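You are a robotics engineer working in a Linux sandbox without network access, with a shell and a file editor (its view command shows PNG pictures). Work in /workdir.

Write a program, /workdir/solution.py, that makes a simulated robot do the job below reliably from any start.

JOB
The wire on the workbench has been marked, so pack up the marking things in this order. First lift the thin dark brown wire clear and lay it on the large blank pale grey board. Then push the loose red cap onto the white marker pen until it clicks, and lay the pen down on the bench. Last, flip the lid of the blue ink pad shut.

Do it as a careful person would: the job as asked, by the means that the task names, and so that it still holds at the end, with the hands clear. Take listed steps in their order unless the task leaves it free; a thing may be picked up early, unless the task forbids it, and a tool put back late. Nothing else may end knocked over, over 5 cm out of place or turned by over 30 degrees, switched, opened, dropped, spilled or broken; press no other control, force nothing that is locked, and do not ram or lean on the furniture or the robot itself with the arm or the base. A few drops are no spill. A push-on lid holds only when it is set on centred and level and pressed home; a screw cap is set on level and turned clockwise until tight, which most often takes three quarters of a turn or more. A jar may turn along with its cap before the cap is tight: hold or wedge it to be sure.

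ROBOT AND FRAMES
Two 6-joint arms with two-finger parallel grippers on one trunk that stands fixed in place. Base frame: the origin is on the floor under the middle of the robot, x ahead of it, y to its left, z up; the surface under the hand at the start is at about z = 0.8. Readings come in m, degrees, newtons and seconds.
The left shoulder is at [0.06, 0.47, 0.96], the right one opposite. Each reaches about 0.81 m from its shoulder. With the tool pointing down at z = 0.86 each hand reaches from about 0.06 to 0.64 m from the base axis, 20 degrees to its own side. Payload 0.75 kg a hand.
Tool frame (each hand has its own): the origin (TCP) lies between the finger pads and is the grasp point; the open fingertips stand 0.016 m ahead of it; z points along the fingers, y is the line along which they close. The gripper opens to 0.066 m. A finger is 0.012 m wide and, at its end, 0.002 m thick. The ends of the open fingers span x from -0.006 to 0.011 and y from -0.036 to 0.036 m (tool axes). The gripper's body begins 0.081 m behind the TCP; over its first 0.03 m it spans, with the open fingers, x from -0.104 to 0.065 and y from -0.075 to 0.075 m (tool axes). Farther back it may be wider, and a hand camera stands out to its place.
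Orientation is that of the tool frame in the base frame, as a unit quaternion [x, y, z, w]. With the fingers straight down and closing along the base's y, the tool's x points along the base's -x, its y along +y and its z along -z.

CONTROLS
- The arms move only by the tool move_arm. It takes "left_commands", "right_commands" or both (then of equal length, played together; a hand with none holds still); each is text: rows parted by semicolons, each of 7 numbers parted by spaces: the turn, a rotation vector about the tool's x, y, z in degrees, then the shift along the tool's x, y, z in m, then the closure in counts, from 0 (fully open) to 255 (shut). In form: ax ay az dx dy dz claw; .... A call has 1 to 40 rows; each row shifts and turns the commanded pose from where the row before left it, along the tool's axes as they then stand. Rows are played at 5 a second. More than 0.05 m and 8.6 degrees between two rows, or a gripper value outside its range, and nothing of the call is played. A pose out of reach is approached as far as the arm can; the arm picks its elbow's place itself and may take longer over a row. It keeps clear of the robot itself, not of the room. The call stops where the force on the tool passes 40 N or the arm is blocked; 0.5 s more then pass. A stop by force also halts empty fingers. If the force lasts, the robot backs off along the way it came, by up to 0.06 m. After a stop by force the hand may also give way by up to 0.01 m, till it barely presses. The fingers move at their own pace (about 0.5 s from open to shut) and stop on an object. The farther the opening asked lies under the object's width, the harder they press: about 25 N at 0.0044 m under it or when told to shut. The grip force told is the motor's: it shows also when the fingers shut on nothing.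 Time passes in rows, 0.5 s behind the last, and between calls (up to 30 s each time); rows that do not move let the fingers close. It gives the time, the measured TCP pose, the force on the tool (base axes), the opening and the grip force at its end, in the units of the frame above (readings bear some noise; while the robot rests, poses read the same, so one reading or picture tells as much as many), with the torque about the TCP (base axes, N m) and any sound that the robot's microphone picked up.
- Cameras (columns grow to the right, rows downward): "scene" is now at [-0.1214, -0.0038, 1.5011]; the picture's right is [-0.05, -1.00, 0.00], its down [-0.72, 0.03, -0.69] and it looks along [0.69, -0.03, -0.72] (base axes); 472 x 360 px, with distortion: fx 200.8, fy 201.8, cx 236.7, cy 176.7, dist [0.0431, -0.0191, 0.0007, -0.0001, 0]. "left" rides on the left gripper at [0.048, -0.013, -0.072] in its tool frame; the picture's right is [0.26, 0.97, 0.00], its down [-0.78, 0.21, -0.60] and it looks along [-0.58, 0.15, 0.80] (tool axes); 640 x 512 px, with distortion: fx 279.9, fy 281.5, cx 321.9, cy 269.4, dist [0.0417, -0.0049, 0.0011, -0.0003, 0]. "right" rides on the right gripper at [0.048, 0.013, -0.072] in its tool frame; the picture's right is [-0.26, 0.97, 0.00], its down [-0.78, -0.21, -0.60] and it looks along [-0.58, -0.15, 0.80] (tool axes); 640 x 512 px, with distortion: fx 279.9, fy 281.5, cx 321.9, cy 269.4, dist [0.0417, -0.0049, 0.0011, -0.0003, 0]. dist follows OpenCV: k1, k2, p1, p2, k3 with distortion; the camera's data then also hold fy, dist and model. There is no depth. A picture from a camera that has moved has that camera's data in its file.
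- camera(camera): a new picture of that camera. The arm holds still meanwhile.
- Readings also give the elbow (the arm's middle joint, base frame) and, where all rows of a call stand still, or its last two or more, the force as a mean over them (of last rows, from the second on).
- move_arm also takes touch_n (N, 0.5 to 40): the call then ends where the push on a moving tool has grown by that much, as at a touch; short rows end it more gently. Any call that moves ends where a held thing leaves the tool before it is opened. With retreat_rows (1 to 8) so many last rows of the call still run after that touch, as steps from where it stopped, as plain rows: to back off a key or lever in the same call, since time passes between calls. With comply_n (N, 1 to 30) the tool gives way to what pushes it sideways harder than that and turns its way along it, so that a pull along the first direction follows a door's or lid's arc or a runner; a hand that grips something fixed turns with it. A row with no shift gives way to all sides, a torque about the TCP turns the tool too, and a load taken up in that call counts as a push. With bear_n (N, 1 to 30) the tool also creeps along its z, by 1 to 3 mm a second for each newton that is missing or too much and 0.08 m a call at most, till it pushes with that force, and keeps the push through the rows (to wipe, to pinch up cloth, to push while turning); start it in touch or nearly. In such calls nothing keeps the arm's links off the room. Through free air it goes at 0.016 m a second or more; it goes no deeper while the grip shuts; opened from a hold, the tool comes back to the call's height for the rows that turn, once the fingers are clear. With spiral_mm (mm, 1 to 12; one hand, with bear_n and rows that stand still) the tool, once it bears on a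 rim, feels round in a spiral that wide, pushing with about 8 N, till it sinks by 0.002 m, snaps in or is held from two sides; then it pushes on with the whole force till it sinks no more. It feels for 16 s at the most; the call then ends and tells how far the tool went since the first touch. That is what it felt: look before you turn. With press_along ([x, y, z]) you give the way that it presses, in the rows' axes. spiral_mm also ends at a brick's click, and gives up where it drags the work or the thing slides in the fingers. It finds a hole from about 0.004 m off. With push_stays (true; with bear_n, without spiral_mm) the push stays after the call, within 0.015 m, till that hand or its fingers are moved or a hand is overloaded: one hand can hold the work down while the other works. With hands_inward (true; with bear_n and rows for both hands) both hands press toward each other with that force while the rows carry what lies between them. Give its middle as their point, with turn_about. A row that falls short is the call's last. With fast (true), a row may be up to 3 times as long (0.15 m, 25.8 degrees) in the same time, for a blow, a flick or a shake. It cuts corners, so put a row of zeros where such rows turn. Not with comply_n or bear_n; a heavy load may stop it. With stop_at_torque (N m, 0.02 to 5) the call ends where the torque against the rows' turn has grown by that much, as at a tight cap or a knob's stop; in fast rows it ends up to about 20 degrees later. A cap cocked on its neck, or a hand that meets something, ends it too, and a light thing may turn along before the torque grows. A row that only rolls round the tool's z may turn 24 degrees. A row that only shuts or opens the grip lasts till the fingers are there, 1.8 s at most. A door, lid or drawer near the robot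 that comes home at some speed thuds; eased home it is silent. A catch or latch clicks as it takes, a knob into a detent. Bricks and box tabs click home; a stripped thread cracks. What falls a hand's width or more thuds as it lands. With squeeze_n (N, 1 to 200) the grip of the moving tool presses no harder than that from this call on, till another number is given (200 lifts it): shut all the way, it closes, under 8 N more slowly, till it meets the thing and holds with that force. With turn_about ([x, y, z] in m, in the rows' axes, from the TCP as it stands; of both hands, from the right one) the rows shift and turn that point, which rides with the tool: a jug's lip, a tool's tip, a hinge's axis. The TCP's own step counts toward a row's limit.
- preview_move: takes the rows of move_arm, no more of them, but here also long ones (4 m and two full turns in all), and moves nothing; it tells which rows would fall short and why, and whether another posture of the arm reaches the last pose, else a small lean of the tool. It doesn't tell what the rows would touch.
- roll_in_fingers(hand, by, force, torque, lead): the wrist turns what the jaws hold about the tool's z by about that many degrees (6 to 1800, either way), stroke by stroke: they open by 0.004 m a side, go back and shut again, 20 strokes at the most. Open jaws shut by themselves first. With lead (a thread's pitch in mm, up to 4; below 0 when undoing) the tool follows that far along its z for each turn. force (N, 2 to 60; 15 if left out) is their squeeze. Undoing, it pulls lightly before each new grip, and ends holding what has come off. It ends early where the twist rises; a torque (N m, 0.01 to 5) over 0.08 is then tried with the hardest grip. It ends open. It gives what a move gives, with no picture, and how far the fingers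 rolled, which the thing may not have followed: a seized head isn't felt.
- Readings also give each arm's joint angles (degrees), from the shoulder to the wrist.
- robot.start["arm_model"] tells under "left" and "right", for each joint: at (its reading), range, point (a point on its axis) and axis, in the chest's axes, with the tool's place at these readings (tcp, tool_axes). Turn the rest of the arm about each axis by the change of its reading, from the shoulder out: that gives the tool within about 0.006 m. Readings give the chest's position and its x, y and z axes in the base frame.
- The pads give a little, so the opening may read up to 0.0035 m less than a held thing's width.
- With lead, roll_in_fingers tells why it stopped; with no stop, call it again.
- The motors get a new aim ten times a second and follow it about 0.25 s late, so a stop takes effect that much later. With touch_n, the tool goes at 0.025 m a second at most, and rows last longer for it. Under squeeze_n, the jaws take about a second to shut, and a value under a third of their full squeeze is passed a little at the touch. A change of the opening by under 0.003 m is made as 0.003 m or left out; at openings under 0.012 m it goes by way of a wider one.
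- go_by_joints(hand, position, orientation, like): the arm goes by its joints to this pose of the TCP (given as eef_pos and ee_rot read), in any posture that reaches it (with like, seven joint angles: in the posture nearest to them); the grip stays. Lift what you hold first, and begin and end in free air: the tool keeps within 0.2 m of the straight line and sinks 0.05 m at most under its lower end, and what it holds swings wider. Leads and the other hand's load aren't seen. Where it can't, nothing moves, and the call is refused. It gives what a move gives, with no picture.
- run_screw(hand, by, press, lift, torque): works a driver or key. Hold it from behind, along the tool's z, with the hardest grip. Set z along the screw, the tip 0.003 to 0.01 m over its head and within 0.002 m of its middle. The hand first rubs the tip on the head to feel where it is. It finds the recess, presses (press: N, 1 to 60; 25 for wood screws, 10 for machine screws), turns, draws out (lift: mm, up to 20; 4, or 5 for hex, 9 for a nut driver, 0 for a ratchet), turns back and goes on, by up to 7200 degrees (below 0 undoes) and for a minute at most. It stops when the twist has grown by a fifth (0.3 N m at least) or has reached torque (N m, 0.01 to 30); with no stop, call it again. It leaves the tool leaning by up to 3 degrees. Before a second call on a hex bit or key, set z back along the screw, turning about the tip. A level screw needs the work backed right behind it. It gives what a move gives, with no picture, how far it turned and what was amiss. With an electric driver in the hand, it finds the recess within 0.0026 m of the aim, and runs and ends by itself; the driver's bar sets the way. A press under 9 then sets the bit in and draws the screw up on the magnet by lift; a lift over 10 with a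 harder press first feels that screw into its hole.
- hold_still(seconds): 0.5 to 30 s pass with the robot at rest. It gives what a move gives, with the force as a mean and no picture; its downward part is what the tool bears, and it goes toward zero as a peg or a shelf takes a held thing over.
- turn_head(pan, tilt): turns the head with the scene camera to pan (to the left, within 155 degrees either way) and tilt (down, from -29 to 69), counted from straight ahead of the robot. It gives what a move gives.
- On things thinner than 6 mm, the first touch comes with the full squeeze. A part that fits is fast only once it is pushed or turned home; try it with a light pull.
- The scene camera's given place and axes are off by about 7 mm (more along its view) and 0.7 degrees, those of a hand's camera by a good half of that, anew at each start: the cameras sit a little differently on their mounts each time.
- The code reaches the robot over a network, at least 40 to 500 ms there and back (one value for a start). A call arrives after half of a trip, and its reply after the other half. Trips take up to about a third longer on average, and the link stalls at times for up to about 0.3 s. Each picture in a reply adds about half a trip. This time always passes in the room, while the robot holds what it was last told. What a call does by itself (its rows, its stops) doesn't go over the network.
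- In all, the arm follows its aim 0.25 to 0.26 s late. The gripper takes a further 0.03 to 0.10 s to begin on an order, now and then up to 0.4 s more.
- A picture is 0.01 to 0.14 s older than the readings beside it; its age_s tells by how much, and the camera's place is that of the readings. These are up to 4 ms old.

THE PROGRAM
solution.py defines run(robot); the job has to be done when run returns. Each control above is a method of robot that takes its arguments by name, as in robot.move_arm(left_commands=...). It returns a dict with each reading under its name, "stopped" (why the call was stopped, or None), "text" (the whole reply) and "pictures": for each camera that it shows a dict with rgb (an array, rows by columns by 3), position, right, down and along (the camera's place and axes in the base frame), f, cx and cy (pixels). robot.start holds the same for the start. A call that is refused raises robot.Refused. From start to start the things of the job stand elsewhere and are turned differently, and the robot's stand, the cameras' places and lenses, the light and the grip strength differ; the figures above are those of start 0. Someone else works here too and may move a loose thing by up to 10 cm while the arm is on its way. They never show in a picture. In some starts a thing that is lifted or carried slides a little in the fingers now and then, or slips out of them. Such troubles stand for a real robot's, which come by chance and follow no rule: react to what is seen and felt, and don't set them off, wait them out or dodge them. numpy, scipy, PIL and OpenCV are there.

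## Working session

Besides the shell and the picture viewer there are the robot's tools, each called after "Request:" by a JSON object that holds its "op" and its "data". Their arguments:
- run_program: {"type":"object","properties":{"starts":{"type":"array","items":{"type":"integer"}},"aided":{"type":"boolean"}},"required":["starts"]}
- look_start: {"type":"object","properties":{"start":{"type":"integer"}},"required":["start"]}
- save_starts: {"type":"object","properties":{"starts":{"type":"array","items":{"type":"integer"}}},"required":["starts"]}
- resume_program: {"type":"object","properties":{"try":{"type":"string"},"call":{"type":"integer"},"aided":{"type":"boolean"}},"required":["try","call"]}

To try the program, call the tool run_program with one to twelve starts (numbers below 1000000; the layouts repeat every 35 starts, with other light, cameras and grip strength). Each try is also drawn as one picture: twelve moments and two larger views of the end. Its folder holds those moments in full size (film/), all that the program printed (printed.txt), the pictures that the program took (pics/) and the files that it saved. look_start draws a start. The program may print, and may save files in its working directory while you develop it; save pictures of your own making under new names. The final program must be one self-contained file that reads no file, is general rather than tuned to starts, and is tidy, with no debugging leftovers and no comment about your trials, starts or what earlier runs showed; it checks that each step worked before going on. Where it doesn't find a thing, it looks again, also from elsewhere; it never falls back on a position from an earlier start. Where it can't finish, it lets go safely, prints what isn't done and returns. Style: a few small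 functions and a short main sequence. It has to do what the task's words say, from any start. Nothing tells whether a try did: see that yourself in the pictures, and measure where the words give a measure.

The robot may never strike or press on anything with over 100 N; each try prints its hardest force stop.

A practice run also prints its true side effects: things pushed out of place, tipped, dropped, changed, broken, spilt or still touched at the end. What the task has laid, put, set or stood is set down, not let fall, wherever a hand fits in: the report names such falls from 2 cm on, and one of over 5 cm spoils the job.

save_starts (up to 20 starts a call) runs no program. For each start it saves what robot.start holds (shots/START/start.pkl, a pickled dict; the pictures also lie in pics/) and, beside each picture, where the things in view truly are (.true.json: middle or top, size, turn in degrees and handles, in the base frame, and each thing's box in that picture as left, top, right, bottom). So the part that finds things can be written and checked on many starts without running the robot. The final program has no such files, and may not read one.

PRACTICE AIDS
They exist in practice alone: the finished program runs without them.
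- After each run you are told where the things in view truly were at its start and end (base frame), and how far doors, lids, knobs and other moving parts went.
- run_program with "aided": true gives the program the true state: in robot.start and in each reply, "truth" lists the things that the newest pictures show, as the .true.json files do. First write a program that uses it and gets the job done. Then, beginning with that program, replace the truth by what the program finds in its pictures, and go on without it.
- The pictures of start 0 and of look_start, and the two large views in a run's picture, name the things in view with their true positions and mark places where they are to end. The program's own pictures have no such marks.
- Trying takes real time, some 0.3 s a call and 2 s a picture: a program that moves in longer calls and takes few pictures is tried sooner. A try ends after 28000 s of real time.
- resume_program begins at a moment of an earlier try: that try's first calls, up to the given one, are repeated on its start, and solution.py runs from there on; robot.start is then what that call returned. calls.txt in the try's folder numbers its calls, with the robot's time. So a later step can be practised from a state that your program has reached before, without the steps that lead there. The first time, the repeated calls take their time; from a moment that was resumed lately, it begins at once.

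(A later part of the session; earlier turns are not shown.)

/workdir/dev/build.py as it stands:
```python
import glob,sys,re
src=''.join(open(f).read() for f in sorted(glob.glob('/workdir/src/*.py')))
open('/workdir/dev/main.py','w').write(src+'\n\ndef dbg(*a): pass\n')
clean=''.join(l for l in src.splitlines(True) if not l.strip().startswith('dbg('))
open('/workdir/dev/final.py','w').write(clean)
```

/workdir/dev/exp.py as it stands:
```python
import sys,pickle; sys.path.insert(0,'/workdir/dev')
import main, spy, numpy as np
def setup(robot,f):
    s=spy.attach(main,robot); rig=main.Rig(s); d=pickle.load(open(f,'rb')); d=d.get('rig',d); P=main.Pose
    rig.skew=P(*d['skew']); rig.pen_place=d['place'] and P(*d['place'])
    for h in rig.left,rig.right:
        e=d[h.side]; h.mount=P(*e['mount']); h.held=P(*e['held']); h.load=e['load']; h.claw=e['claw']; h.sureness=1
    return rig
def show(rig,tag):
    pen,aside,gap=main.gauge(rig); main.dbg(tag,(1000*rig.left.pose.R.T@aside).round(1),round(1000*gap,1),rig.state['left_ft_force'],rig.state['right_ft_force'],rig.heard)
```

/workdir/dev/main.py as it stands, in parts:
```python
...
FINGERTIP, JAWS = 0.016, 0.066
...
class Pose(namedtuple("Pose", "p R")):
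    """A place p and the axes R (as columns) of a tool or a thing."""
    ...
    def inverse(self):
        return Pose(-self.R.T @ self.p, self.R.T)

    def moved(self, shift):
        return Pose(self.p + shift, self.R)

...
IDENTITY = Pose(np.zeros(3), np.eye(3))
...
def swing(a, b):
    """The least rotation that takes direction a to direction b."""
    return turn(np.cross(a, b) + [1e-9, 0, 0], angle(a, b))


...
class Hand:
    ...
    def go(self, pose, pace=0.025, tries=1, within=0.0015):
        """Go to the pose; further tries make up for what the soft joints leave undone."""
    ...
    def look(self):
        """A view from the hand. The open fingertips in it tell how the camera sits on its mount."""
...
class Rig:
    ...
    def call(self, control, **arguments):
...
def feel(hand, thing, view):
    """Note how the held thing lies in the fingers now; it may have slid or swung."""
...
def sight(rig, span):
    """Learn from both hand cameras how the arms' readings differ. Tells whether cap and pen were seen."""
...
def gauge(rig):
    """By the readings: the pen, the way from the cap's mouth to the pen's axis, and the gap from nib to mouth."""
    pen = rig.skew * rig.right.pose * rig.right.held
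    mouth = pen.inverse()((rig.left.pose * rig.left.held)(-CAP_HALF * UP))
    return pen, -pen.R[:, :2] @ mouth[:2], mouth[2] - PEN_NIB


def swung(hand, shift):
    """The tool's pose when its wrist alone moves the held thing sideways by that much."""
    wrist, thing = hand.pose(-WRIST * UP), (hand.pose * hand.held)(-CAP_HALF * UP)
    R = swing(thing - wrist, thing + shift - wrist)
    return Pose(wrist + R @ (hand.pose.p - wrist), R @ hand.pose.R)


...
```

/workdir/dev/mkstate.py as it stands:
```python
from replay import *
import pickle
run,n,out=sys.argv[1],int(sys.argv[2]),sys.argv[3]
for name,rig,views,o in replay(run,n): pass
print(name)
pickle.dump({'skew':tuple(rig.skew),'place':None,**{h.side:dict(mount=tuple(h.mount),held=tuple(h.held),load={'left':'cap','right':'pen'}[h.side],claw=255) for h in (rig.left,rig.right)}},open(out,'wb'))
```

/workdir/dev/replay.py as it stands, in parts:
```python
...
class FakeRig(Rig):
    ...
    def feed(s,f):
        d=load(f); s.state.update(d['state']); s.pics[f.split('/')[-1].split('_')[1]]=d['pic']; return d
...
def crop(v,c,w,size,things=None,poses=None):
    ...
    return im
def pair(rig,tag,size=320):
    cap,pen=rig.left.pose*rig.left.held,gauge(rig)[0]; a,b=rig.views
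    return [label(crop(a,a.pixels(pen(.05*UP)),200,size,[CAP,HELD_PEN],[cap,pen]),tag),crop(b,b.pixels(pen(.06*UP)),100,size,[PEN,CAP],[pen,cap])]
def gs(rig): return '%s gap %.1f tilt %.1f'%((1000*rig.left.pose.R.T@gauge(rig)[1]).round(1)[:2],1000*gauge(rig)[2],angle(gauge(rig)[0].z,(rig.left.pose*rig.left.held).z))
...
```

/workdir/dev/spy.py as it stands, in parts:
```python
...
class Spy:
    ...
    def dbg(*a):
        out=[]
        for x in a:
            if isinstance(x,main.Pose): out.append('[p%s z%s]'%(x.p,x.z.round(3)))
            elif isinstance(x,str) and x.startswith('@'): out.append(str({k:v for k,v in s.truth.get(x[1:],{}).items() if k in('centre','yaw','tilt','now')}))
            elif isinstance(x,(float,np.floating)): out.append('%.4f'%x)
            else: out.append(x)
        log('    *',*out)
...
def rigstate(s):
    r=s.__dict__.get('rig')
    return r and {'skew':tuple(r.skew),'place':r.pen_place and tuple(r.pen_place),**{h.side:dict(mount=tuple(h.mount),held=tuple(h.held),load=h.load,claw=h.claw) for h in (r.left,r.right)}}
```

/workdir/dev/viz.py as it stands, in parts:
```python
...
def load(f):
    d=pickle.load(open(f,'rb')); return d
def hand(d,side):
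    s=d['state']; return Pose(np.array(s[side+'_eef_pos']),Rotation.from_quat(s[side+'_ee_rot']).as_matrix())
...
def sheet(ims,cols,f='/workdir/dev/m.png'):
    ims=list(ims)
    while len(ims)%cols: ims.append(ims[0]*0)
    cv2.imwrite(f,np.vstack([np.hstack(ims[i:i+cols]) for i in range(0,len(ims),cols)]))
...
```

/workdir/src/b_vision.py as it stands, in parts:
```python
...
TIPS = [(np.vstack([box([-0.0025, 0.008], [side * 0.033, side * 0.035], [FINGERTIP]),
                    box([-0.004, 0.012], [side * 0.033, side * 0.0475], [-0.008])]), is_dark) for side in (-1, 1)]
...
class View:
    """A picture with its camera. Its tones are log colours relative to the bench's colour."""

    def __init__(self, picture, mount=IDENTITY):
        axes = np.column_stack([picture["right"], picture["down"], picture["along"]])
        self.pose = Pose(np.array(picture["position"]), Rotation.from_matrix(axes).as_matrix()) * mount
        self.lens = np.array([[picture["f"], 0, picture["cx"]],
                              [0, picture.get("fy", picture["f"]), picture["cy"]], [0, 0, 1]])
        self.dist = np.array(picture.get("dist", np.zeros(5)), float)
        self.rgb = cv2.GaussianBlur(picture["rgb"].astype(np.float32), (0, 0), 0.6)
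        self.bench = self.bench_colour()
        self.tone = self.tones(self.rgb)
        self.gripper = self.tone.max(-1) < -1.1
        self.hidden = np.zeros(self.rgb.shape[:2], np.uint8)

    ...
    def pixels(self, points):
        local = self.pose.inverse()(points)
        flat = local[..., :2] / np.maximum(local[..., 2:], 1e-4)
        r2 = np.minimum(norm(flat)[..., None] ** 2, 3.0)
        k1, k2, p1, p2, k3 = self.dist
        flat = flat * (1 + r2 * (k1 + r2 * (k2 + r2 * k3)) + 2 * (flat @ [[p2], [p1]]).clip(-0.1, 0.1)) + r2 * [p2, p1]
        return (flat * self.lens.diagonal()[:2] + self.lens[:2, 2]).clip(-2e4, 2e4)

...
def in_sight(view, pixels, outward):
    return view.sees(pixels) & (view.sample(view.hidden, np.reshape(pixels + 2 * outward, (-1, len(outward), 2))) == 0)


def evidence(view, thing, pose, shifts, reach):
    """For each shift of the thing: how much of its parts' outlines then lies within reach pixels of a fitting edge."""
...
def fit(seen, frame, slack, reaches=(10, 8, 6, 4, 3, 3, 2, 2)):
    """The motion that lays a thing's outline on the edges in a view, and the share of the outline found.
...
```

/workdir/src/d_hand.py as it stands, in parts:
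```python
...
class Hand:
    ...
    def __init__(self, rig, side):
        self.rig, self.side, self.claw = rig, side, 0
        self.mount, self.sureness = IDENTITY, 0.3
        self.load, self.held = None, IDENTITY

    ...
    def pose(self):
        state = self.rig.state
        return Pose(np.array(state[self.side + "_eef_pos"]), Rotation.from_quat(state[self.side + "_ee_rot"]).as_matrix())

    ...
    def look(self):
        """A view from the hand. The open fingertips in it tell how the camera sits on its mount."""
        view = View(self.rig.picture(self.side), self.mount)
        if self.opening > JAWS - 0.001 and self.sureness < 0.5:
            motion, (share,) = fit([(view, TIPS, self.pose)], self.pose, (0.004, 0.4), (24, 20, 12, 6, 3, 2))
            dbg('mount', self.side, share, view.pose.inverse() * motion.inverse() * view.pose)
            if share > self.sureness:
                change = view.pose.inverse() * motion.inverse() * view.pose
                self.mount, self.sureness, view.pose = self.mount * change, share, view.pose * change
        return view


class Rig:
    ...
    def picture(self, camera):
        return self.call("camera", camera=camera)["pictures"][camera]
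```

View /workdir/dev/m.png

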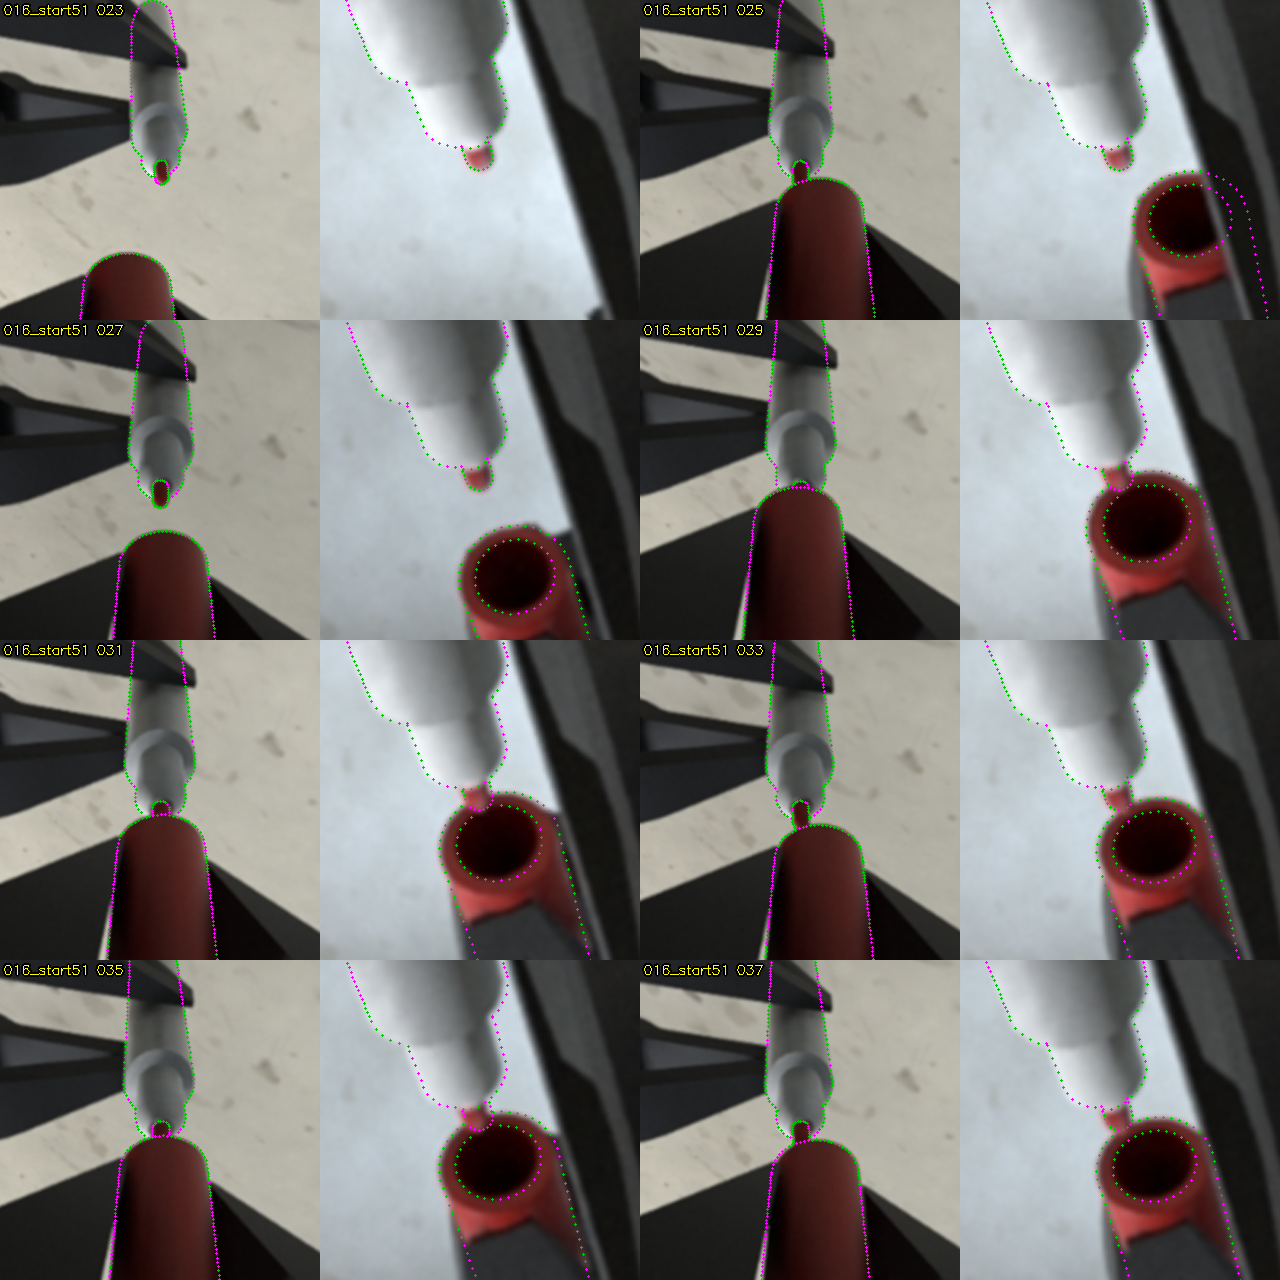

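```bash
cd /workdir/dev; cat > t_jit.py <<'E'
from replay import *
for f in sorted(glob.glob('/workdir/runs/016_start51/*right*.pkl'))[:12]:
    d=load(f); v=View(d['pic']); m=hand(d,'right').inverse()*v.pose
    print(f[-24:],m.p*1000,np.degrees(Rotation.from_matrix(m.R).as_rotvec()),d['pic']['along'],d['state']['right_ee_rot'],v.pixels(hand(d,'right')([-.06,0,.007])))
ims=[]
for run in '016_start51 016_start45 016_start60 016_start50'.split():
    rig=FakeRig(); R=rig.left; fs=sorted(glob.glob(f'/workdir/runs/{run}/*left*.pkl'))
    rig.feed([f for f in fs if 'calib' in f][0]); R.look()
    rig.feed([f for f in fs if 'bring' in f][0]); R.held=Pose(np.array([0,0,.004]),swing(UP,[-.22,0,-.97])); v=R.look(); pen=feel(R,CAP,v)
    print(run,R.held.p,R.held.z)
    ims.append(crop(v,v.pixels(pen.p),200,320,[CAP],[pen]))
    for f in [f for f in fs if 'line_up' in f][:1]:
        rig.feed(f); v=R.look(); pen=R.pose*R.held
        ims.append(crop(v,v.pixels(pen.p),200,320,[CAP],[pen]))
sheet(ims,4)
E
python3 t_jit.py
```

```text
/001_right_calibrate.pkl [ 48.2132  13.3416 -72.3128] [-25.6602 -33.3878 100.69  ] [ 0.5861  0.0953 -0.8046] [-0.211, 0.977, -0.002, -0.002] [354.1986 356.3452]
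51/019_right_home_in.pkl [ 47.9837  12.5163 -72.8209] [-25.5356 -33.4641 100.8037] [-0.5696  0.1616 -0.8059] [1.0, 0.0, 0.004, -0.004] [356.6379 354.9315]
51/020_right_home_in.pkl [ 48.1706  12.7744 -72.8869] [-25.6189 -33.4014 100.8796] [-0.572   0.1623 -0.804 ] [1.0, -0.003, 0.002, -0.003] [355.9845 355.1143]
right_bring_together.pkl [ 48.0563  12.3512 -73.6118] [-25.67   -33.45   100.8831] [-0.5937  0.1322 -0.7937] [1.0, -0.003, -0.011, 0.016] [356.6875 353.1335]
51/023_right_line_up.pkl [ 47.2906  13.0329 -72.6802] [-25.5486 -33.4464 100.7055] [0.0624 0.979  0.1943] [0.655, -0.535, -0.309, -0.436] [354.8957 354.4551]
51/025_right_line_up.pkl [ 47.3366  12.7516 -72.6822] [-25.726  -33.2905 100.7831] [0.0627 0.9792 0.1931] [0.654, -0.536, -0.308, -0.436] [354.8837 354.4216]
51/027_right_line_up.pkl [ 47.6731  12.8129 -72.6738] [-25.6841 -33.5289 100.7483] [0.0632 0.9794 0.192 ] [0.655, -0.536, -0.308, -0.434] [355.5086 354.1882]
51/029_right_line_up.pkl [ 47.7201  12.6331 -72.4383] [-25.6411 -33.4835 100.8143] [0.0636 0.9795 0.191 ] [0.655, -0.536, -0.308, -0.434] [356.1595 354.9326]
51/031_right_line_up.pkl [ 47.5169  12.6541 -72.5222] [-25.5619 -33.4851 100.7407] [0.0645 0.9798 0.1894] [0.655, -0.537, -0.309, -0.433] [356.0111 354.7483]
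51/033_right_line_up.pkl [ 47.1158  12.9527 -72.3557] [-25.6294 -33.5253 100.7572] [0.067  0.9813 0.1803] [0.656, -0.54, -0.307, -0.429] [355.202  354.2686]
51/035_right_line_up.pkl [ 47.6565  12.6443 -72.4482] [-25.5799 -33.5983 100.7358] [0.066  0.9811 0.1824] [0.656, -0.539, -0.308, -0.429] [356.332 354.61 ]
51/037_right_line_up.pkl [ 47.3002  12.7772 -72.831 ] [-25.5978 -33.4339 100.7609] [0.0687 0.9817 0.1777] [0.655, -0.541, -0.307, -0.428] [355.4213 353.9926]
016_start51 [0.0022 0.0006 0.0002] [-0.2027  0.0156 -0.9791]
016_start45 [ 0.0032 -0.0006  0.0041] [-0.3098  0.0088 -0.9508]
016_start60 [ 0.0037 -0.0002  0.0015] [-0.2295  0.0024 -0.9733]
016_start50 [-0.0014  0.0006 -0.0017] [-0.2643  0.0199 -0.9642]
```

View /workdir/dev/m.png

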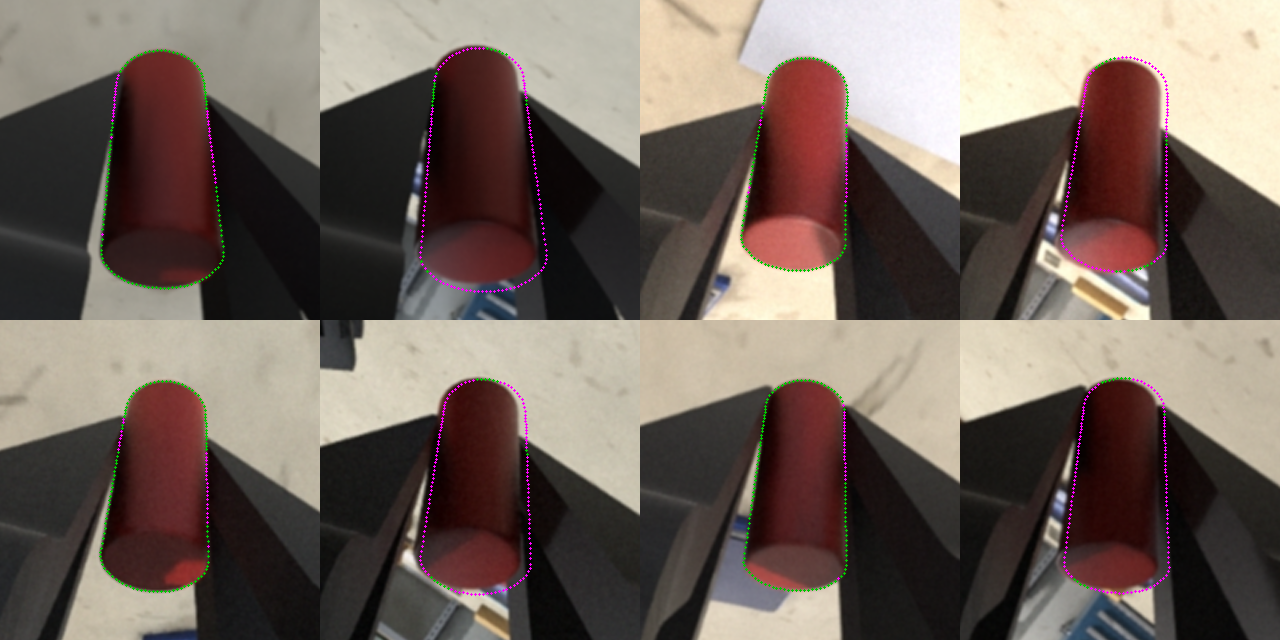

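```bash
cd /workdir; python3 - <<'E'
p='src/b_vision.py'; s=open(p).read()
s=s.replace("def __init__(self, picture, mount=IDENTITY):","def __init__(self, picture):").replace("Rotation.from_matrix(axes).as_matrix()) * mount","Rotation.from_matrix(axes).as_matrix())")
open(p,'w').write(s)
p='src/d_hand.py'; s=open(p).read()
s=s.replace("self.mount, self.sureness = IDENTITY, 0.3","self.mount, self.sureness = None, 0.3")
i=s.index("        view = View(self.rig.picture(self.side), self.mount)"); j=s.index("        return view\n\n\nclass Rig")
s=s[:i]+'''        view = View(self.rig.picture(self.side))
        self.mount = self.mount or self.pose.inverse() * view.pose
        view.pose = self.pose * self.mount
        if self.opening > JAWS - 0.001 and self.sureness < 0.5:
            motion, (share,) = fit([(view, TIPS, self.pose)], self.pose, (0.004, 0.4), (24, 20, 12, 6, 3, 2))
            dbg('mount', self.side, share, self.pose.inverse() * motion * self.pose)
            if share > self.sureness:
                view.pose = motion.inverse() * view.pose
                self.mount, self.sureness = self.pose.inverse() * view.pose, share
'''+s[j:]
open(p,'w').write(s)
E
sed -i 's/mount=tuple(h.mount)/mount=h.mount and tuple(h.mount)/' dev/spy.py
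python3 dev/build.py; cd dev; python3 t_jit.py | tail -4;  cp m.png m2.png; python3 replay.py "016_start45 016_start51" "[0,1,2,3]" slide mount
```

```text
016_start51 [0.0012 0.0008 0.0004] [-0.1998  0.0135 -0.9798]
016_start45 [0.0036 0.0004 0.0047] [-0.3091  0.0083 -0.951 ]
016_start60 [0.0033 0.0002 0.0022] [-0.2277 -0.002  -0.9737]
016_start50 [-0.0018  0.0007 -0.0016] [-0.2624  0.0174 -0.9648]
      slide left 0.5930519104003894 [np.float64(0.7445255474452555)] [ 0. -0.  0.] [3.5635 0.3785 4.8513] [-0.3169  0.007  -0.9484]
      slide right 1.3245519846677767 [np.float64(0.49466192170818507)] [0. 0. 0.] [ 2.0391 -0.29    7.9841] [-0.9997 -0.0002  0.0232]
016_start45 019 1.91 [0.23 0.74] [4.1 6.2] gap 54.8 tilt 2.7 -> [18.2 -6.9] gap 55.9 tilt 0.5
      slide left 0.6437391582434528 [np.float64(0.8088235294117647)] [-0.5  0.   0. ] [3.3721 0.4153 5.1622] [-0.3226  0.0064 -0.9465]
      slide right 1.3108437955379473 [np.float64(0.48214285714285715)] [0. 0. 0.] [ 2.0986 -0.2876  7.9732] [-0.9997 -0.0001  0.023 ]
016_start45 021 2.63 [0.69 0.66] [ 2.4 -0.7] gap 25.1 tilt 3.3 -> [ 3.7 -2.1] gap 21.9 tilt 1.2
      slide left 0.5990754365921008 [np.float64(0.7794117647058824)] [0. 0. 0.] [3.3384 0.4399 5.1982] [-0.3279  0.0059 -0.9447]
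      slide right 1.4068133831024157 [np.float64(0.4929078014184397)] [0. 0. 0.] [ 2.1468 -0.2871  7.9487] [-0.9998 -0.0001  0.0222]
016_start45 023 2.93 [0.75 0.62] [-1.4  2. ] gap 24.5 tilt 1.4 -> [-2.   1.4] gap 24.6 tilt 1.4
016_start45 025 2.37 [0.64 0.56] [-0.4  0.5] gap 8.6 tilt 2.1 -> [0.2 1.7] gap 8.5 tilt 2.2
      slide left 0.5482944846153247 [np.float64(0.6666666666666666)] [ 0. -0.  0.] [1.3471 0.7912 0.3706] [-0.1994  0.0133 -0.9798]
      slide right 1.3461564332246767 [np.float64(0.5277777777777778)] [0. 0. 0.] [ 2.4294 -0.2631  7.556 ] [-0.9999  0.0111  0.009 ]
016_start51 023 1.95 [0.69 0.44] [5.3 6.7] gap 54.4 tilt 2.0 -> [-5.  12.4] gap 54.2 tilt 5.1
      slide left 0.4725582897663104 [np.float64(0.6274509803921569)] [0. 0. 0.] [1.3635 0.773  0.3199] [-0.1993  0.0134 -0.9798]
      slide right 1.2289558741753452 [np.float64(0.5208333333333334)] [ 0.   0.  -0.5] [ 2.5857 -0.2436  7.4067] [-0.9999  0.0101  0.0096]
016_start51 025 2.09 [0.72 0.37] [-2.9 -2.2] gap 19.8 tilt 0.1 -> [-6.9 -1.9] gap 19.1 tilt 1.0
      slide left 0.5043581724166858 [np.float64(0.6339869281045751)] [0. 0. 0.] [1.3689 0.7764 0.3217] [-0.1994  0.0136 -0.9798]
      slide right 1.2319455239479893 [np.float64(0.5208333333333334)] [ 0.   0.  -0.5] [ 2.7143 -0.2247  7.3159] [-0.9999  0.0095  0.0101]
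016_start51 027 2.96 [0.73 0.62] [0.3 0.5] gap 24.1 tilt 0.4 -> [-0.1 -0.6] gap 24.1 tilt 0.6
016_start51 029 1.99 [0.68 0.56] [-0.5  0.1] gap 8.2 tilt 0.5 -> [-1.8  1.4] gap 8.1 tilt 0.6
```

View /workdir/dev/m2.png

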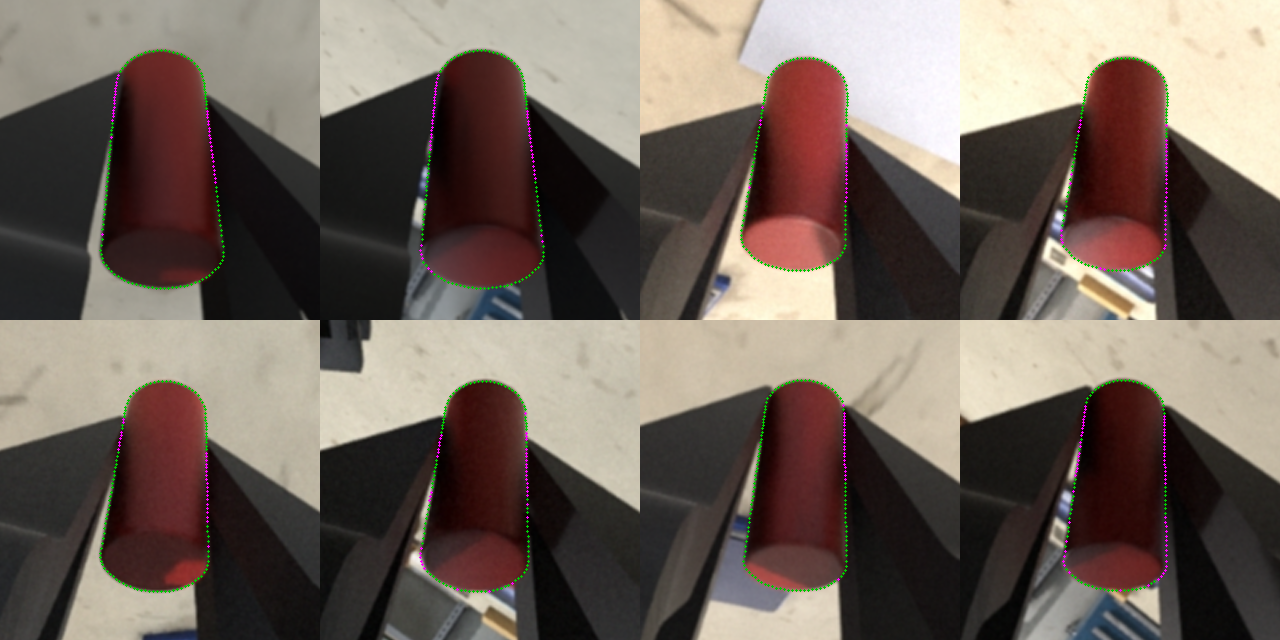

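```bash
cd /workdir/dev; sed -i 's/def pair(rig,tag,size=320):/def pair(rig,tag,size=320):\n    far=gauge(rig)[2]>0.03/; s/a.pixels(pen(.05\*UP)),200/a.pixels(pen(.05*UP)),200+100*far/; s/b.pixels(pen(.06\*UP)),100/b.pixels(pen((.06+.02*far)*UP)),100+120*far/' replay.py; python3 replay.py "016_start37 016_start45 016_start50 016_start51 016_start60 016_start63 014_start1" "[0]"
```

```text
016_start37 021 1.69 [0.62 0.13] [-1.  -4.4] gap 34.0 tilt 2.6 -> [-11.5  11.2] gap 38.5 tilt 6.8
016_start45 019 1.91 [0.23 0.74] [4.1 6.2] gap 54.8 tilt 2.7 -> [18.2 -6.9] gap 55.9 tilt 0.5
016_start50 020 2.12 [0.76 0.71] [4.8 5.7] gap 53.6 tilt 2.6 -> [-2.   7.2] gap 55.3 tilt 4.3
016_start51 023 1.95 [0.69 0.44] [5.3 6.7] gap 54.4 tilt 2.0 -> [-5.  12.4] gap 54.2 tilt 5.1
016_start60 019 2.09 [0.62 0.97] [2.6 9.3] gap 53.7 tilt 2.5 -> [22.4 29.4] gap 55.8 tilt 2.3
016_start63 060 1.65 [0.66 0.27] [ 2.7 10.3] gap 56.6 tilt 3.0 -> [-16.   -7.7] gap 59.9 tilt 4.5
014_start1 019 2.44 [0.54 0.5 ] [0.1 4.6] gap 48.4 tilt 2.2 -> [ -5.  -11.1] gap 49.0 tilt 4.2
```

View /workdir/dev/m.png

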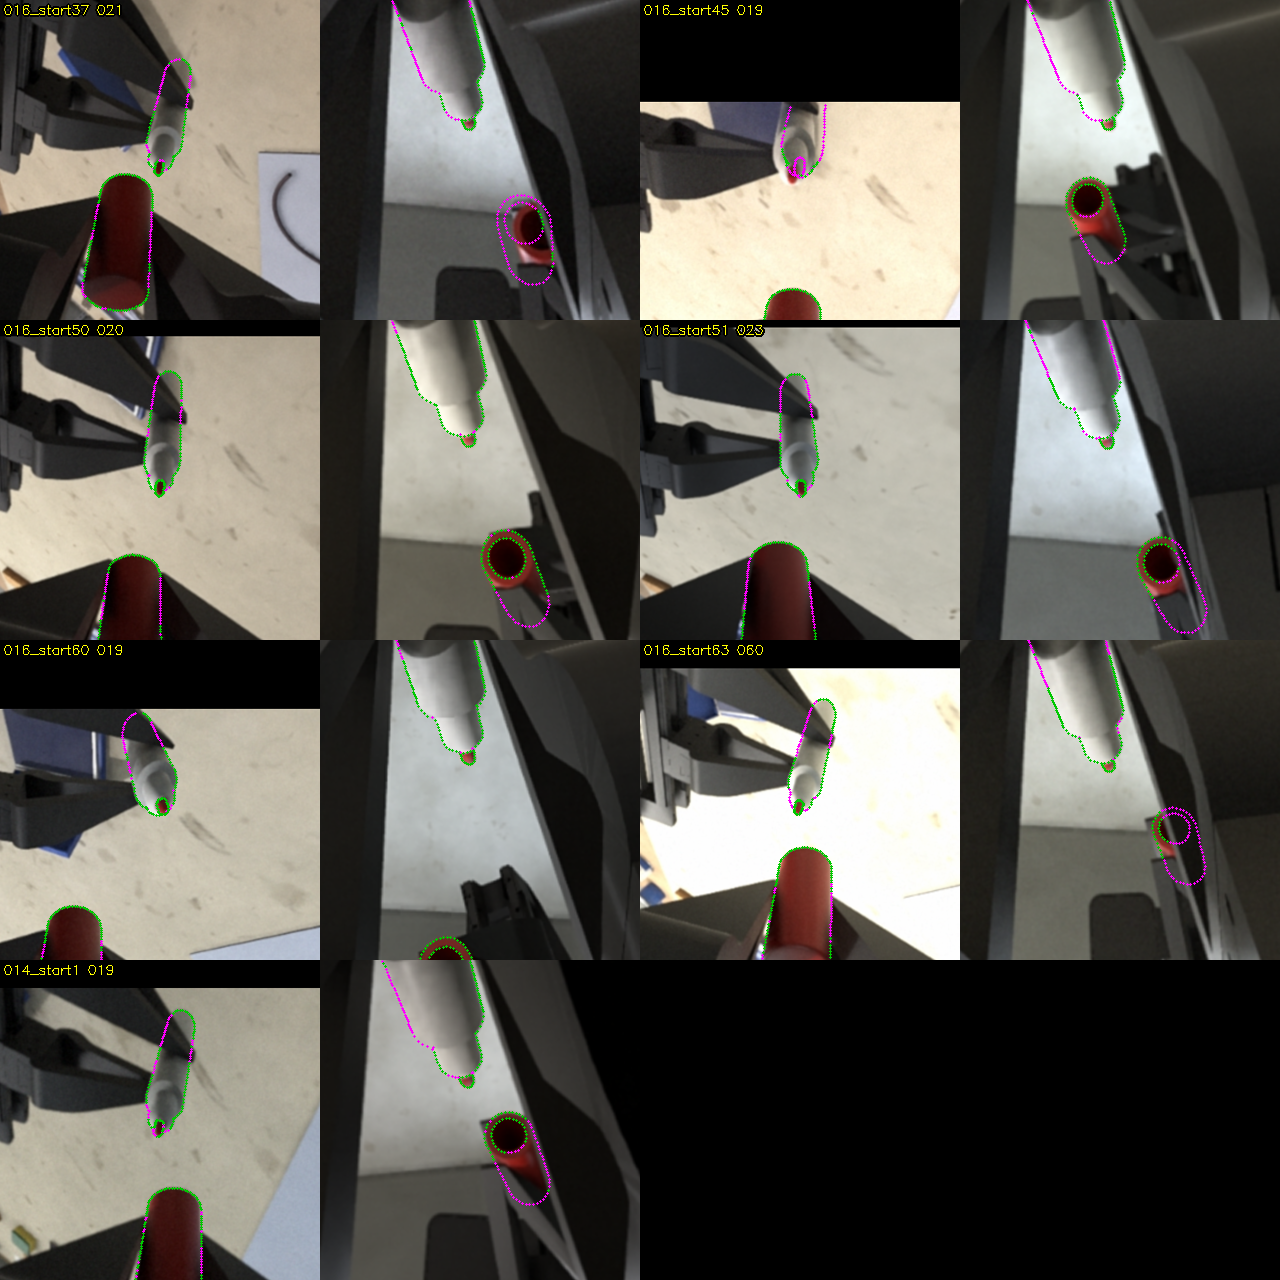

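```bash
cd /workdir/dev; sed -i 's/for name,rig,views,o in/for name,rig,o in/' mkstate.py; python3 mkstate.py 016_start51 5 /workdir/dev/st51.pkl; cd ..; cat > solution.py <<'E'
import sys; sys.path.insert(0,'/workdir/dev')
from exp import *
from main import *
import main,spy
def run(robot):
    rig=setup(robot,'/workdir/dev/st51.pkl'); L=rig.left
    def show(tag):
        pen,aside,gap=gauge(rig); spy.log('@',tag,(1000*L.pose.R.T@aside).round(1)[:2],round(1000*gap,1),rig.state['left_joint angles'],rig.state['right_joint angles'])
    L.go(L.pose.moved(0.04*gauge(rig)[0].z),pace=0.008); show('back')
    L.go(L.pose.moved(-0.01*gauge(rig)[0].z),pace=0.008); show('fwd')
    sight(rig,0.01); show('seen')
    for ax in 0,1:
        for sgn,n in (1,5),(-1,9),(1,5):
            for _ in range(n):
                L.go(swung(L,0.001*sgn*L.pose.R[:,ax])); show('step %d %+d'%(ax,sgn))
            rig.call('hold_still',seconds=2); show('hold')
            sight(rig,0.006); show('seen')
E
```

```text
031_right_line_up.pkl
```

Request:
{"op": "resume_program", "data": {"try": "016_start51", "call": 132}}

```text
start 51: the program ran to its end; ended at 251 s after 60 calls; force stops 0; side effects: marker was pushed out of place; marker is still touched; marker/cap is still touched; picture: runs/020_start51/film.png
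truly, at the start (base frame, m): brown wire middle [0.524, -0.032, 0.803]; blank backing board middle [0.418, 0.343, 0.801], turned -1.0 degrees; marker pen middle [0.299, -0.18, 0.809], turned -90.0 degrees; ink pad lid middle [0.359, -0.336, 0.84], turned to 110.1 degrees (shut 0.0, open 179.0); marker cap middle [0.33, -0.05, 0.82], turned -90.0 degrees; ink pad middle [0.402, -0.302, 0.807], turned 128.0 degrees; staple gun middle [0.426, -0.466, 0.811], turned -73.0 degrees; staple gun lever middle [0.382, -0.468, 0.811], turned to -0.0 degrees (shut 0.0, open 26.0); magazine catch middle [0.456, -0.529, 0.811], turned to -0.0 degrees (shut 0.0, open 28.0); board offcut middle [0.419, -0.593, 0.776], turned -90.0 degrees; packing tape roll middle [0.411, -0.638, 0.799], turned -90.0 degrees; moulding chip middle [0.458, -0.625, 0.777], turned -90.0 degrees
truly, at the end (base frame, m): brown wire middle [0.398, 0.356, 0.806]; blank backing board middle [0.418, 0.343, 0.801], turned -1.0 degrees; marker pen middle [0.436, 0.024, 0.923], turned 103.0 degrees; ink pad lid middle [0.359, -0.336, 0.84], turned to 110.1 degrees (shut 0.0, open 179.0); marker cap middle [0.414, 0.061, 0.996], turned 17.0 degrees; ink pad middle [0.402, -0.302, 0.807], turned 128.0 degrees
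truly, parts that move: ink pad lid turns from 0 (shut) to 179 (open) degrees: 110.1 at the start, 110.1 to 110.1 on the way, 110.1 at the end; staple gun lever turns from 0 (shut) to 26 (open) degrees: -0 at the start, -0 to -0 on the way, -0 at the end; magazine catch turns from 0 (shut) to 28 (open) degrees: -0 at the start, -0 to -0 on the way, -0 at the end
```

```bash
cd /workdir; grep "^@" runs/020_start51/log.txt | cut -c1-100
```

```text
@ back [-2.5 -2.3] 3.4 [47.1, 14.6, 0.0, 91.0, 2.5, 39.0, 44.9] [41.4, 35.1, 0.0, 87.2, 86.9, 39.1, 
@ fwd [-1.7 -1.1] 4.2 [47.1, 14.5, 0.0, 91.0, 2.5, 38.7, 44.9] [41.4, 35.1, 0.0, 87.2, 86.9, 39.1, -
@ seen [-2.3 -1.4] 4.8 [47.1, 14.5, 0.0, 91.0, 2.5, 38.7, 44.9] [41.4, 35.1, 0.0, 87.2, 86.9, 39.1, 
@ step 0 +1 [-2.2 -1.3] 4.5 [47.1, 14.5, 0.0, 91.1, 2.5, 38.7, 44.9] [41.4, 35.1, 0.0, 87.2, 86.9, 3
@ step 0 +1 [-3.8 -0.1] 4.1 [47.1, 14.5, 0.0, 91.0, 3.3, 38.7, 44.1] [41.4, 35.1, 0.0, 87.2, 86.9, 3
@ step 0 +1 [-4.  -0.3] 4.0 [47.1, 14.5, 0.0, 91.0, 3.3, 38.8, 44.1] [41.4, 35.1, 0.0, 87.1, 86.9, 3
@ step 0 +1 [-5.5 -1.3] 3.8 [47.1, 14.5, 0.0, 91.0, 3.3, 39.4, 44.1] [41.4, 35.1, 0.0, 87.1, 86.9, 3
@ step 0 +1 [-5.6 -1.2] 3.8 [47.1, 14.5, 0.0, 91.0, 3.4, 39.4, 44.1] [41.4, 35.1, 0.0, 87.1, 86.9, 3
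@ hold [-5.5 -1. ] 3.8 [47.2, 14.5, 0.0, 91.0, 3.4, 39.4, 44.1] [41.4, 35.1, 0.0, 87.1, 86.9, 39.2, 
@ seen [-5.5 -3.6] 7.3 [47.2, 14.5, 0.0, 91.0, 3.4, 39.4, 44.1] [41.4, 35.1, 0.0, 87.1, 86.9, 39.2, 
@ step 0 -1 [-5.7 -3.7] 7.2 [47.2, 14.5, 0.0, 90.9, 3.4, 39.5, 44.1] [41.4, 35.1, 0.0, 87.1, 86.9, 3
@ step 0 -1 [-5. -3.] 7.6 [47.2, 14.5, 0.0, 90.9, 3.4, 39.3, 44.1] [41.4, 35.1, 0.0, 87.1, 86.9, 39.
@ step 0 -1 [-5.  -3.1] 7.6 [47.2, 14.5, 0.0, 90.9, 3.4, 39.3, 44.1] [41.4, 35.1, 0.0, 87.1, 86.9, 3
@ step 0 -1 [-4.8 -3. ] 7.7 [47.1, 14.5, 0.0, 90.9, 3.4, 39.3, 44.1] [41.4, 35.1, 0.0, 87.1, 86.9, 3
@ step 0 -1 [-1.2 -2.4] 8.2 [47.1, 14.5, 0.0, 90.9, 2.6, 38.5, 44.7] [41.4, 35.1, 0.0, 87.1, 86.9, 3
@ step 0 -1 [-0.7 -3.1] 8.3 [47.1, 14.5, 0.0, 90.9, 2.2, 38.5, 45.0] [41.4, 35.1, 0.0, 87.1, 86.9, 3
@ step 0 -1 [-0.1 -2.5] 8.5 [47.1, 14.5, 0.0, 90.9, 2.2, 38.3, 45.0] [41.4, 35.1, 0.0, 87.1, 86.9, 3
@ step 0 -1 [-0.  -2.5] 8.5 [47.1, 14.5, 0.0, 90.9, 2.2, 38.3, 45.0] [41.4, 35.1, 0.0, 87.1, 86.9, 3
@ step 0 -1 [ 2.1 -3. ] 9.1 [47.1, 14.5, 0.0, 90.9, 1.4, 38.1, 45.8] [41.4, 35.1, 0.0, 87.1, 86.9, 3
@ hold [ 2.2 -3. ] 9.1 [47.1, 14.5, 0.0, 90.9, 1.3, 38.0, 45.8] [41.4, 35.1, 0.0, 87.1, 86.9, 39.2, 
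@ seen [1.9 0.6] 4.7 [47.1, 14.5, 0.0, 90.9, 1.3, 38.0, 45.8] [41.4, 35.1, 0.0, 87.1, 86.9, 39.2, -1
@ step 0 +1 [1.3 0.6] 4.4 [47.1, 14.4, 0.0, 90.9, 1.5, 38.1, 45.5] [41.4, 35.1, 0.0, 87.1, 87.0, 39.
@ step 0 +1 [1.4 0.8] 4.4 [47.2, 14.4, 0.0, 90.9, 1.5, 38.1, 45.4] [41.4, 35.1, 0.0, 87.1, 87.0, 39.
@ step 0 +1 [-0.1 -0.4] 4.4 [47.2, 14.4, 0.0, 90.9, 1.7, 38.7, 45.4] [41.4, 35.1, 0.0, 87.1, 87.0, 3
@ step 0 +1 [-1.5  1.2] 4.1 [47.2, 14.4, 0.0, 90.8, 2.5, 38.7, 44.6] [41.4, 35.1, 0.0, 87.1, 87.0, 3
@ step 0 +1 [-1.5  1.2] 4.1 [47.1, 14.4, 0.0, 90.9, 2.5, 38.7, 44.6] [41.4, 35.1, 0.0, 87.1, 87.0, 3
@ hold [-1.6  1.2] 4.1 [47.2, 14.4, 0.0, 90.9, 2.5, 38.7, 44.6] [41.4, 35.1, 0.0, 87.1, 87.0, 39.3, 
@ seen [-1.5  0.6] 5.2 [47.2, 14.4, 0.0, 90.9, 2.5, 38.7, 44.6] [41.4, 35.1, 0.0, 87.1, 87.0, 39.3, 
@ step 1 +1 [-1.7  0.5] 5.1 [47.2, 14.4, 0.0, 90.9, 2.5, 38.7, 44.6] [41.4, 35.1, 0.0, 87.1, 87.0, 3
@ step 1 +1 [-1.7  0.4] 5.1 [47.2, 14.4, 0.0, 90.9, 2.6, 38.7, 44.6] [41.4, 35.1, 0.0, 87.1, 87.0, 3
@ step 1 +1 [-2.3 -1.3] 5.2 [47.2, 14.4, 0.0, 90.9, 2.2, 39.2, 44.6] [41.4, 35.1, 0.0, 87.1, 87.0, 3
@ step 1 +1 [-1.5 -2.2] 5.3 [47.1, 14.4, 0.0, 90.9, 1.7, 39.2, 45.4] [41.4, 35.1, 0.0, 87.1, 87.0, 3
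@ step 1 +1 [-2.  -4.1] 5.3 [47.2, 14.4, 0.0, 90.9, 1.3, 39.6, 45.6] [41.4, 35.1, 0.0, 87.1, 87.0, 3
@ hold [-1.9 -3.7] 5.4 [47.2, 14.4, 0.0, 90.8, 1.2, 39.7, 45.6] [41.4, 35.1, 0.0, 87.1, 87.0, 39.3, 
@ seen [-1.6 -3.4] 4.3 [47.2, 14.4, 0.0, 90.8, 1.2, 39.7, 45.6] [41.4, 35.1, 0.0, 87.1, 87.0, 39.3, 
@ step 1 -1 [-1.6 -3.3] 4.5 [47.2, 14.4, 0.0, 90.8, 1.2, 39.7, 45.6] [41.4, 35.1, 0.0, 87.1, 87.0, 3
@ step 1 -1 [-1.9 -3. ] 4.4 [47.2, 14.4, 0.0, 90.8, 1.4, 39.7, 45.6] [41.4, 35.1, 0.0, 87.1, 87.0, 3
@ step 1 -1 [-3.3 -1.6] 4.2 [47.2, 14.4, 0.0, 90.8, 2.2, 39.7, 44.9] [41.5, 35.1, 0.0, 87.1, 87.0, 3
@ step 1 -1 [-2.3 -0.5] 4.1 [47.2, 14.4, 0.0, 90.8, 2.3, 39.3, 44.8] [41.5, 35.1, 0.0, 87.1, 87.0, 3
@ step 1 -1 [-2.8  0.1] 4.0 [47.2, 14.4, 0.0, 90.8, 2.6, 39.3, 44.8] [41.5, 35.1, 0.0, 87.1, 87.0, 3
@ step 1 -1 [-2.2  1.9] 4.4 [47.2, 14.4, 0.0, 90.8, 3.0, 38.9, 44.2] [41.5, 35.1, 0.0, 87.1, 87.0, 3
@ step 1 -1 [-2.6  2.3] 4.4 [47.2, 14.4, 0.0, 90.8, 3.2, 38.9, 44.2] [41.5, 35.1, 0.0, 87.1, 87.0, 3
@ step 1 -1 [-1.4  3.6] 4.7 [47.2, 14.4, 0.0, 90.8, 3.2, 38.5, 44.2] [41.5, 35.1, 0.0, 87.1, 87.0, 3
@ step 1 -1 [-1.8  4. ] 4.6 [47.2, 14.4, 0.0, 90.8, 3.4, 38.5, 44.2] [41.5, 35.1, 0.0, 87.1, 87.0, 3
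@ hold [-1.9  4.2] 4.7 [47.2, 14.4, 0.0, 90.7, 3.4, 38.5, 44.2] [41.5, 35.1, 0.0, 87.1, 87.0, 39.3, 
@ seen [-1.6  3.7] 6.0 [47.2, 14.4, 0.0, 90.7, 3.4, 38.5, 44.2] [41.5, 35.1, 0.0, 87.1, 87.0, 39.3, 
@ step 1 +1 [-1.6  3.7] 5.8 [47.2, 14.4, 0.0, 90.7, 3.4, 38.5, 44.2] [41.5, 35.1, 0.0, 87.1, 87.0, 3
@ step 1 +1 [-1.7  3.8] 5.8 [47.2, 14.4, 0.0, 90.7, 3.5, 38.5, 44.1] [41.5, 35.1, 0.0, 87.1, 87.0, 3
@ step 1 +1 [-1.8  3.5] 5.7 [47.2, 14.4, 0.0, 90.8, 3.5, 38.5, 44.1] [41.5, 35.1, 0.0, 87.1, 87.0, 3
@ step 1 +1 [-1.9  2.3] 5.7 [47.1, 14.4, 0.0, 90.8, 3.3, 38.7, 44.1] [41.5, 35.1, 0.0, 87.1, 87.0, 3
@ step 1 +1 [-1.3  1.3] 5.5 [47.1, 14.4, 0.0, 90.8, 3.2, 38.8, 44.1] [41.5, 35.1, 0.0, 87.1, 87.0, 3
@ hold [-1.4  0.5] 5.7 [47.1, 14.4, 0.0, 90.8, 3.0, 39.0, 44.1] [41.5, 35.1, 0.0, 87.1, 87.0, 39.3, 
@ seen [-1.6  0.7] 5.7 [47.1, 14.4, 0.0, 90.8, 3.0, 39.0, 44.1] [41.5, 35.1, 0.0, 87.1, 87.0, 39.3, 
```

```bash
cd /workdir/dev; cat > t_r2.py <<'E'
from replay import *
import pickle
def mk(f):
    rig=FakeRig(); d=pickle.load(open(f,'rb')); d=d.get('rig',d); P=Pose
    rig.skew=P(*d['skew'])
    for h in rig.left,rig.right:
        e=d[h.side]; h.mount=P(*e['mount']); h.held=P(*e['held']); h.sureness=1
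    return rig
if __name__=='__main__':
  rig=mk(sys.argv[2]); ims=[]
  for f in sorted(glob.glob(f'../runs/{sys.argv[1]}/*.pkl')):
    rig.feed(f)
    if '_right_' in f:
        b=gs(rig); out=sight(rig,0.006); print(f[-22:],'%.2f'%out[0],np.round(out[1],2),b,'->',gs(rig)); ims+=pair(rig,f.split('/')[-1][:3])
  sheet(ims[:8],4)
E
python3 t_r2.py 020_start51 st51.pkl
```

```text
51/002_right_sight.pkl 1.64 [0.57 0.38] [-1.7 -1.1] gap 4.2 tilt 1.6 -> [-2.1 -1.4] gap 4.8 tilt 1.1
51/004_right_sight.pkl 1.19 [0.3  0.36] [-5.3 -1. ] gap 3.8 tilt 1.6 -> [-5.5 -3.6] gap 7.2 tilt 1.6
51/006_right_sight.pkl 1.83 [0.69 0.52] [ 2.2 -2.9] gap 8.9 tilt 0.6 -> [1.8 0.6] gap 4.7 tilt 1.7
51/008_right_sight.pkl 1.85 [0.59 0.49] [-1.6  1.2] gap 4.1 tilt 1.1 -> [-1.5  0.6] gap 5.2 tilt 0.8
51/010_right_sight.pkl 1.79 [0.71 0.46] [-1.9 -3.7] gap 5.4 tilt 2.1 -> [-1.5 -3.4] gap 4.3 tilt 2.4
51/012_right_sight.pkl 1.85 [0.61 0.57] [-1.9  4.2] gap 4.7 tilt 0.6 -> [-1.6  3.7] gap 5.9 tilt 0.3
51/014_right_sight.pkl 1.82 [0.59 0.56] [-1.4  0.6] gap 5.6 tilt 0.7 -> [-1.7  0.7] gap 5.7 tilt 0.9
```

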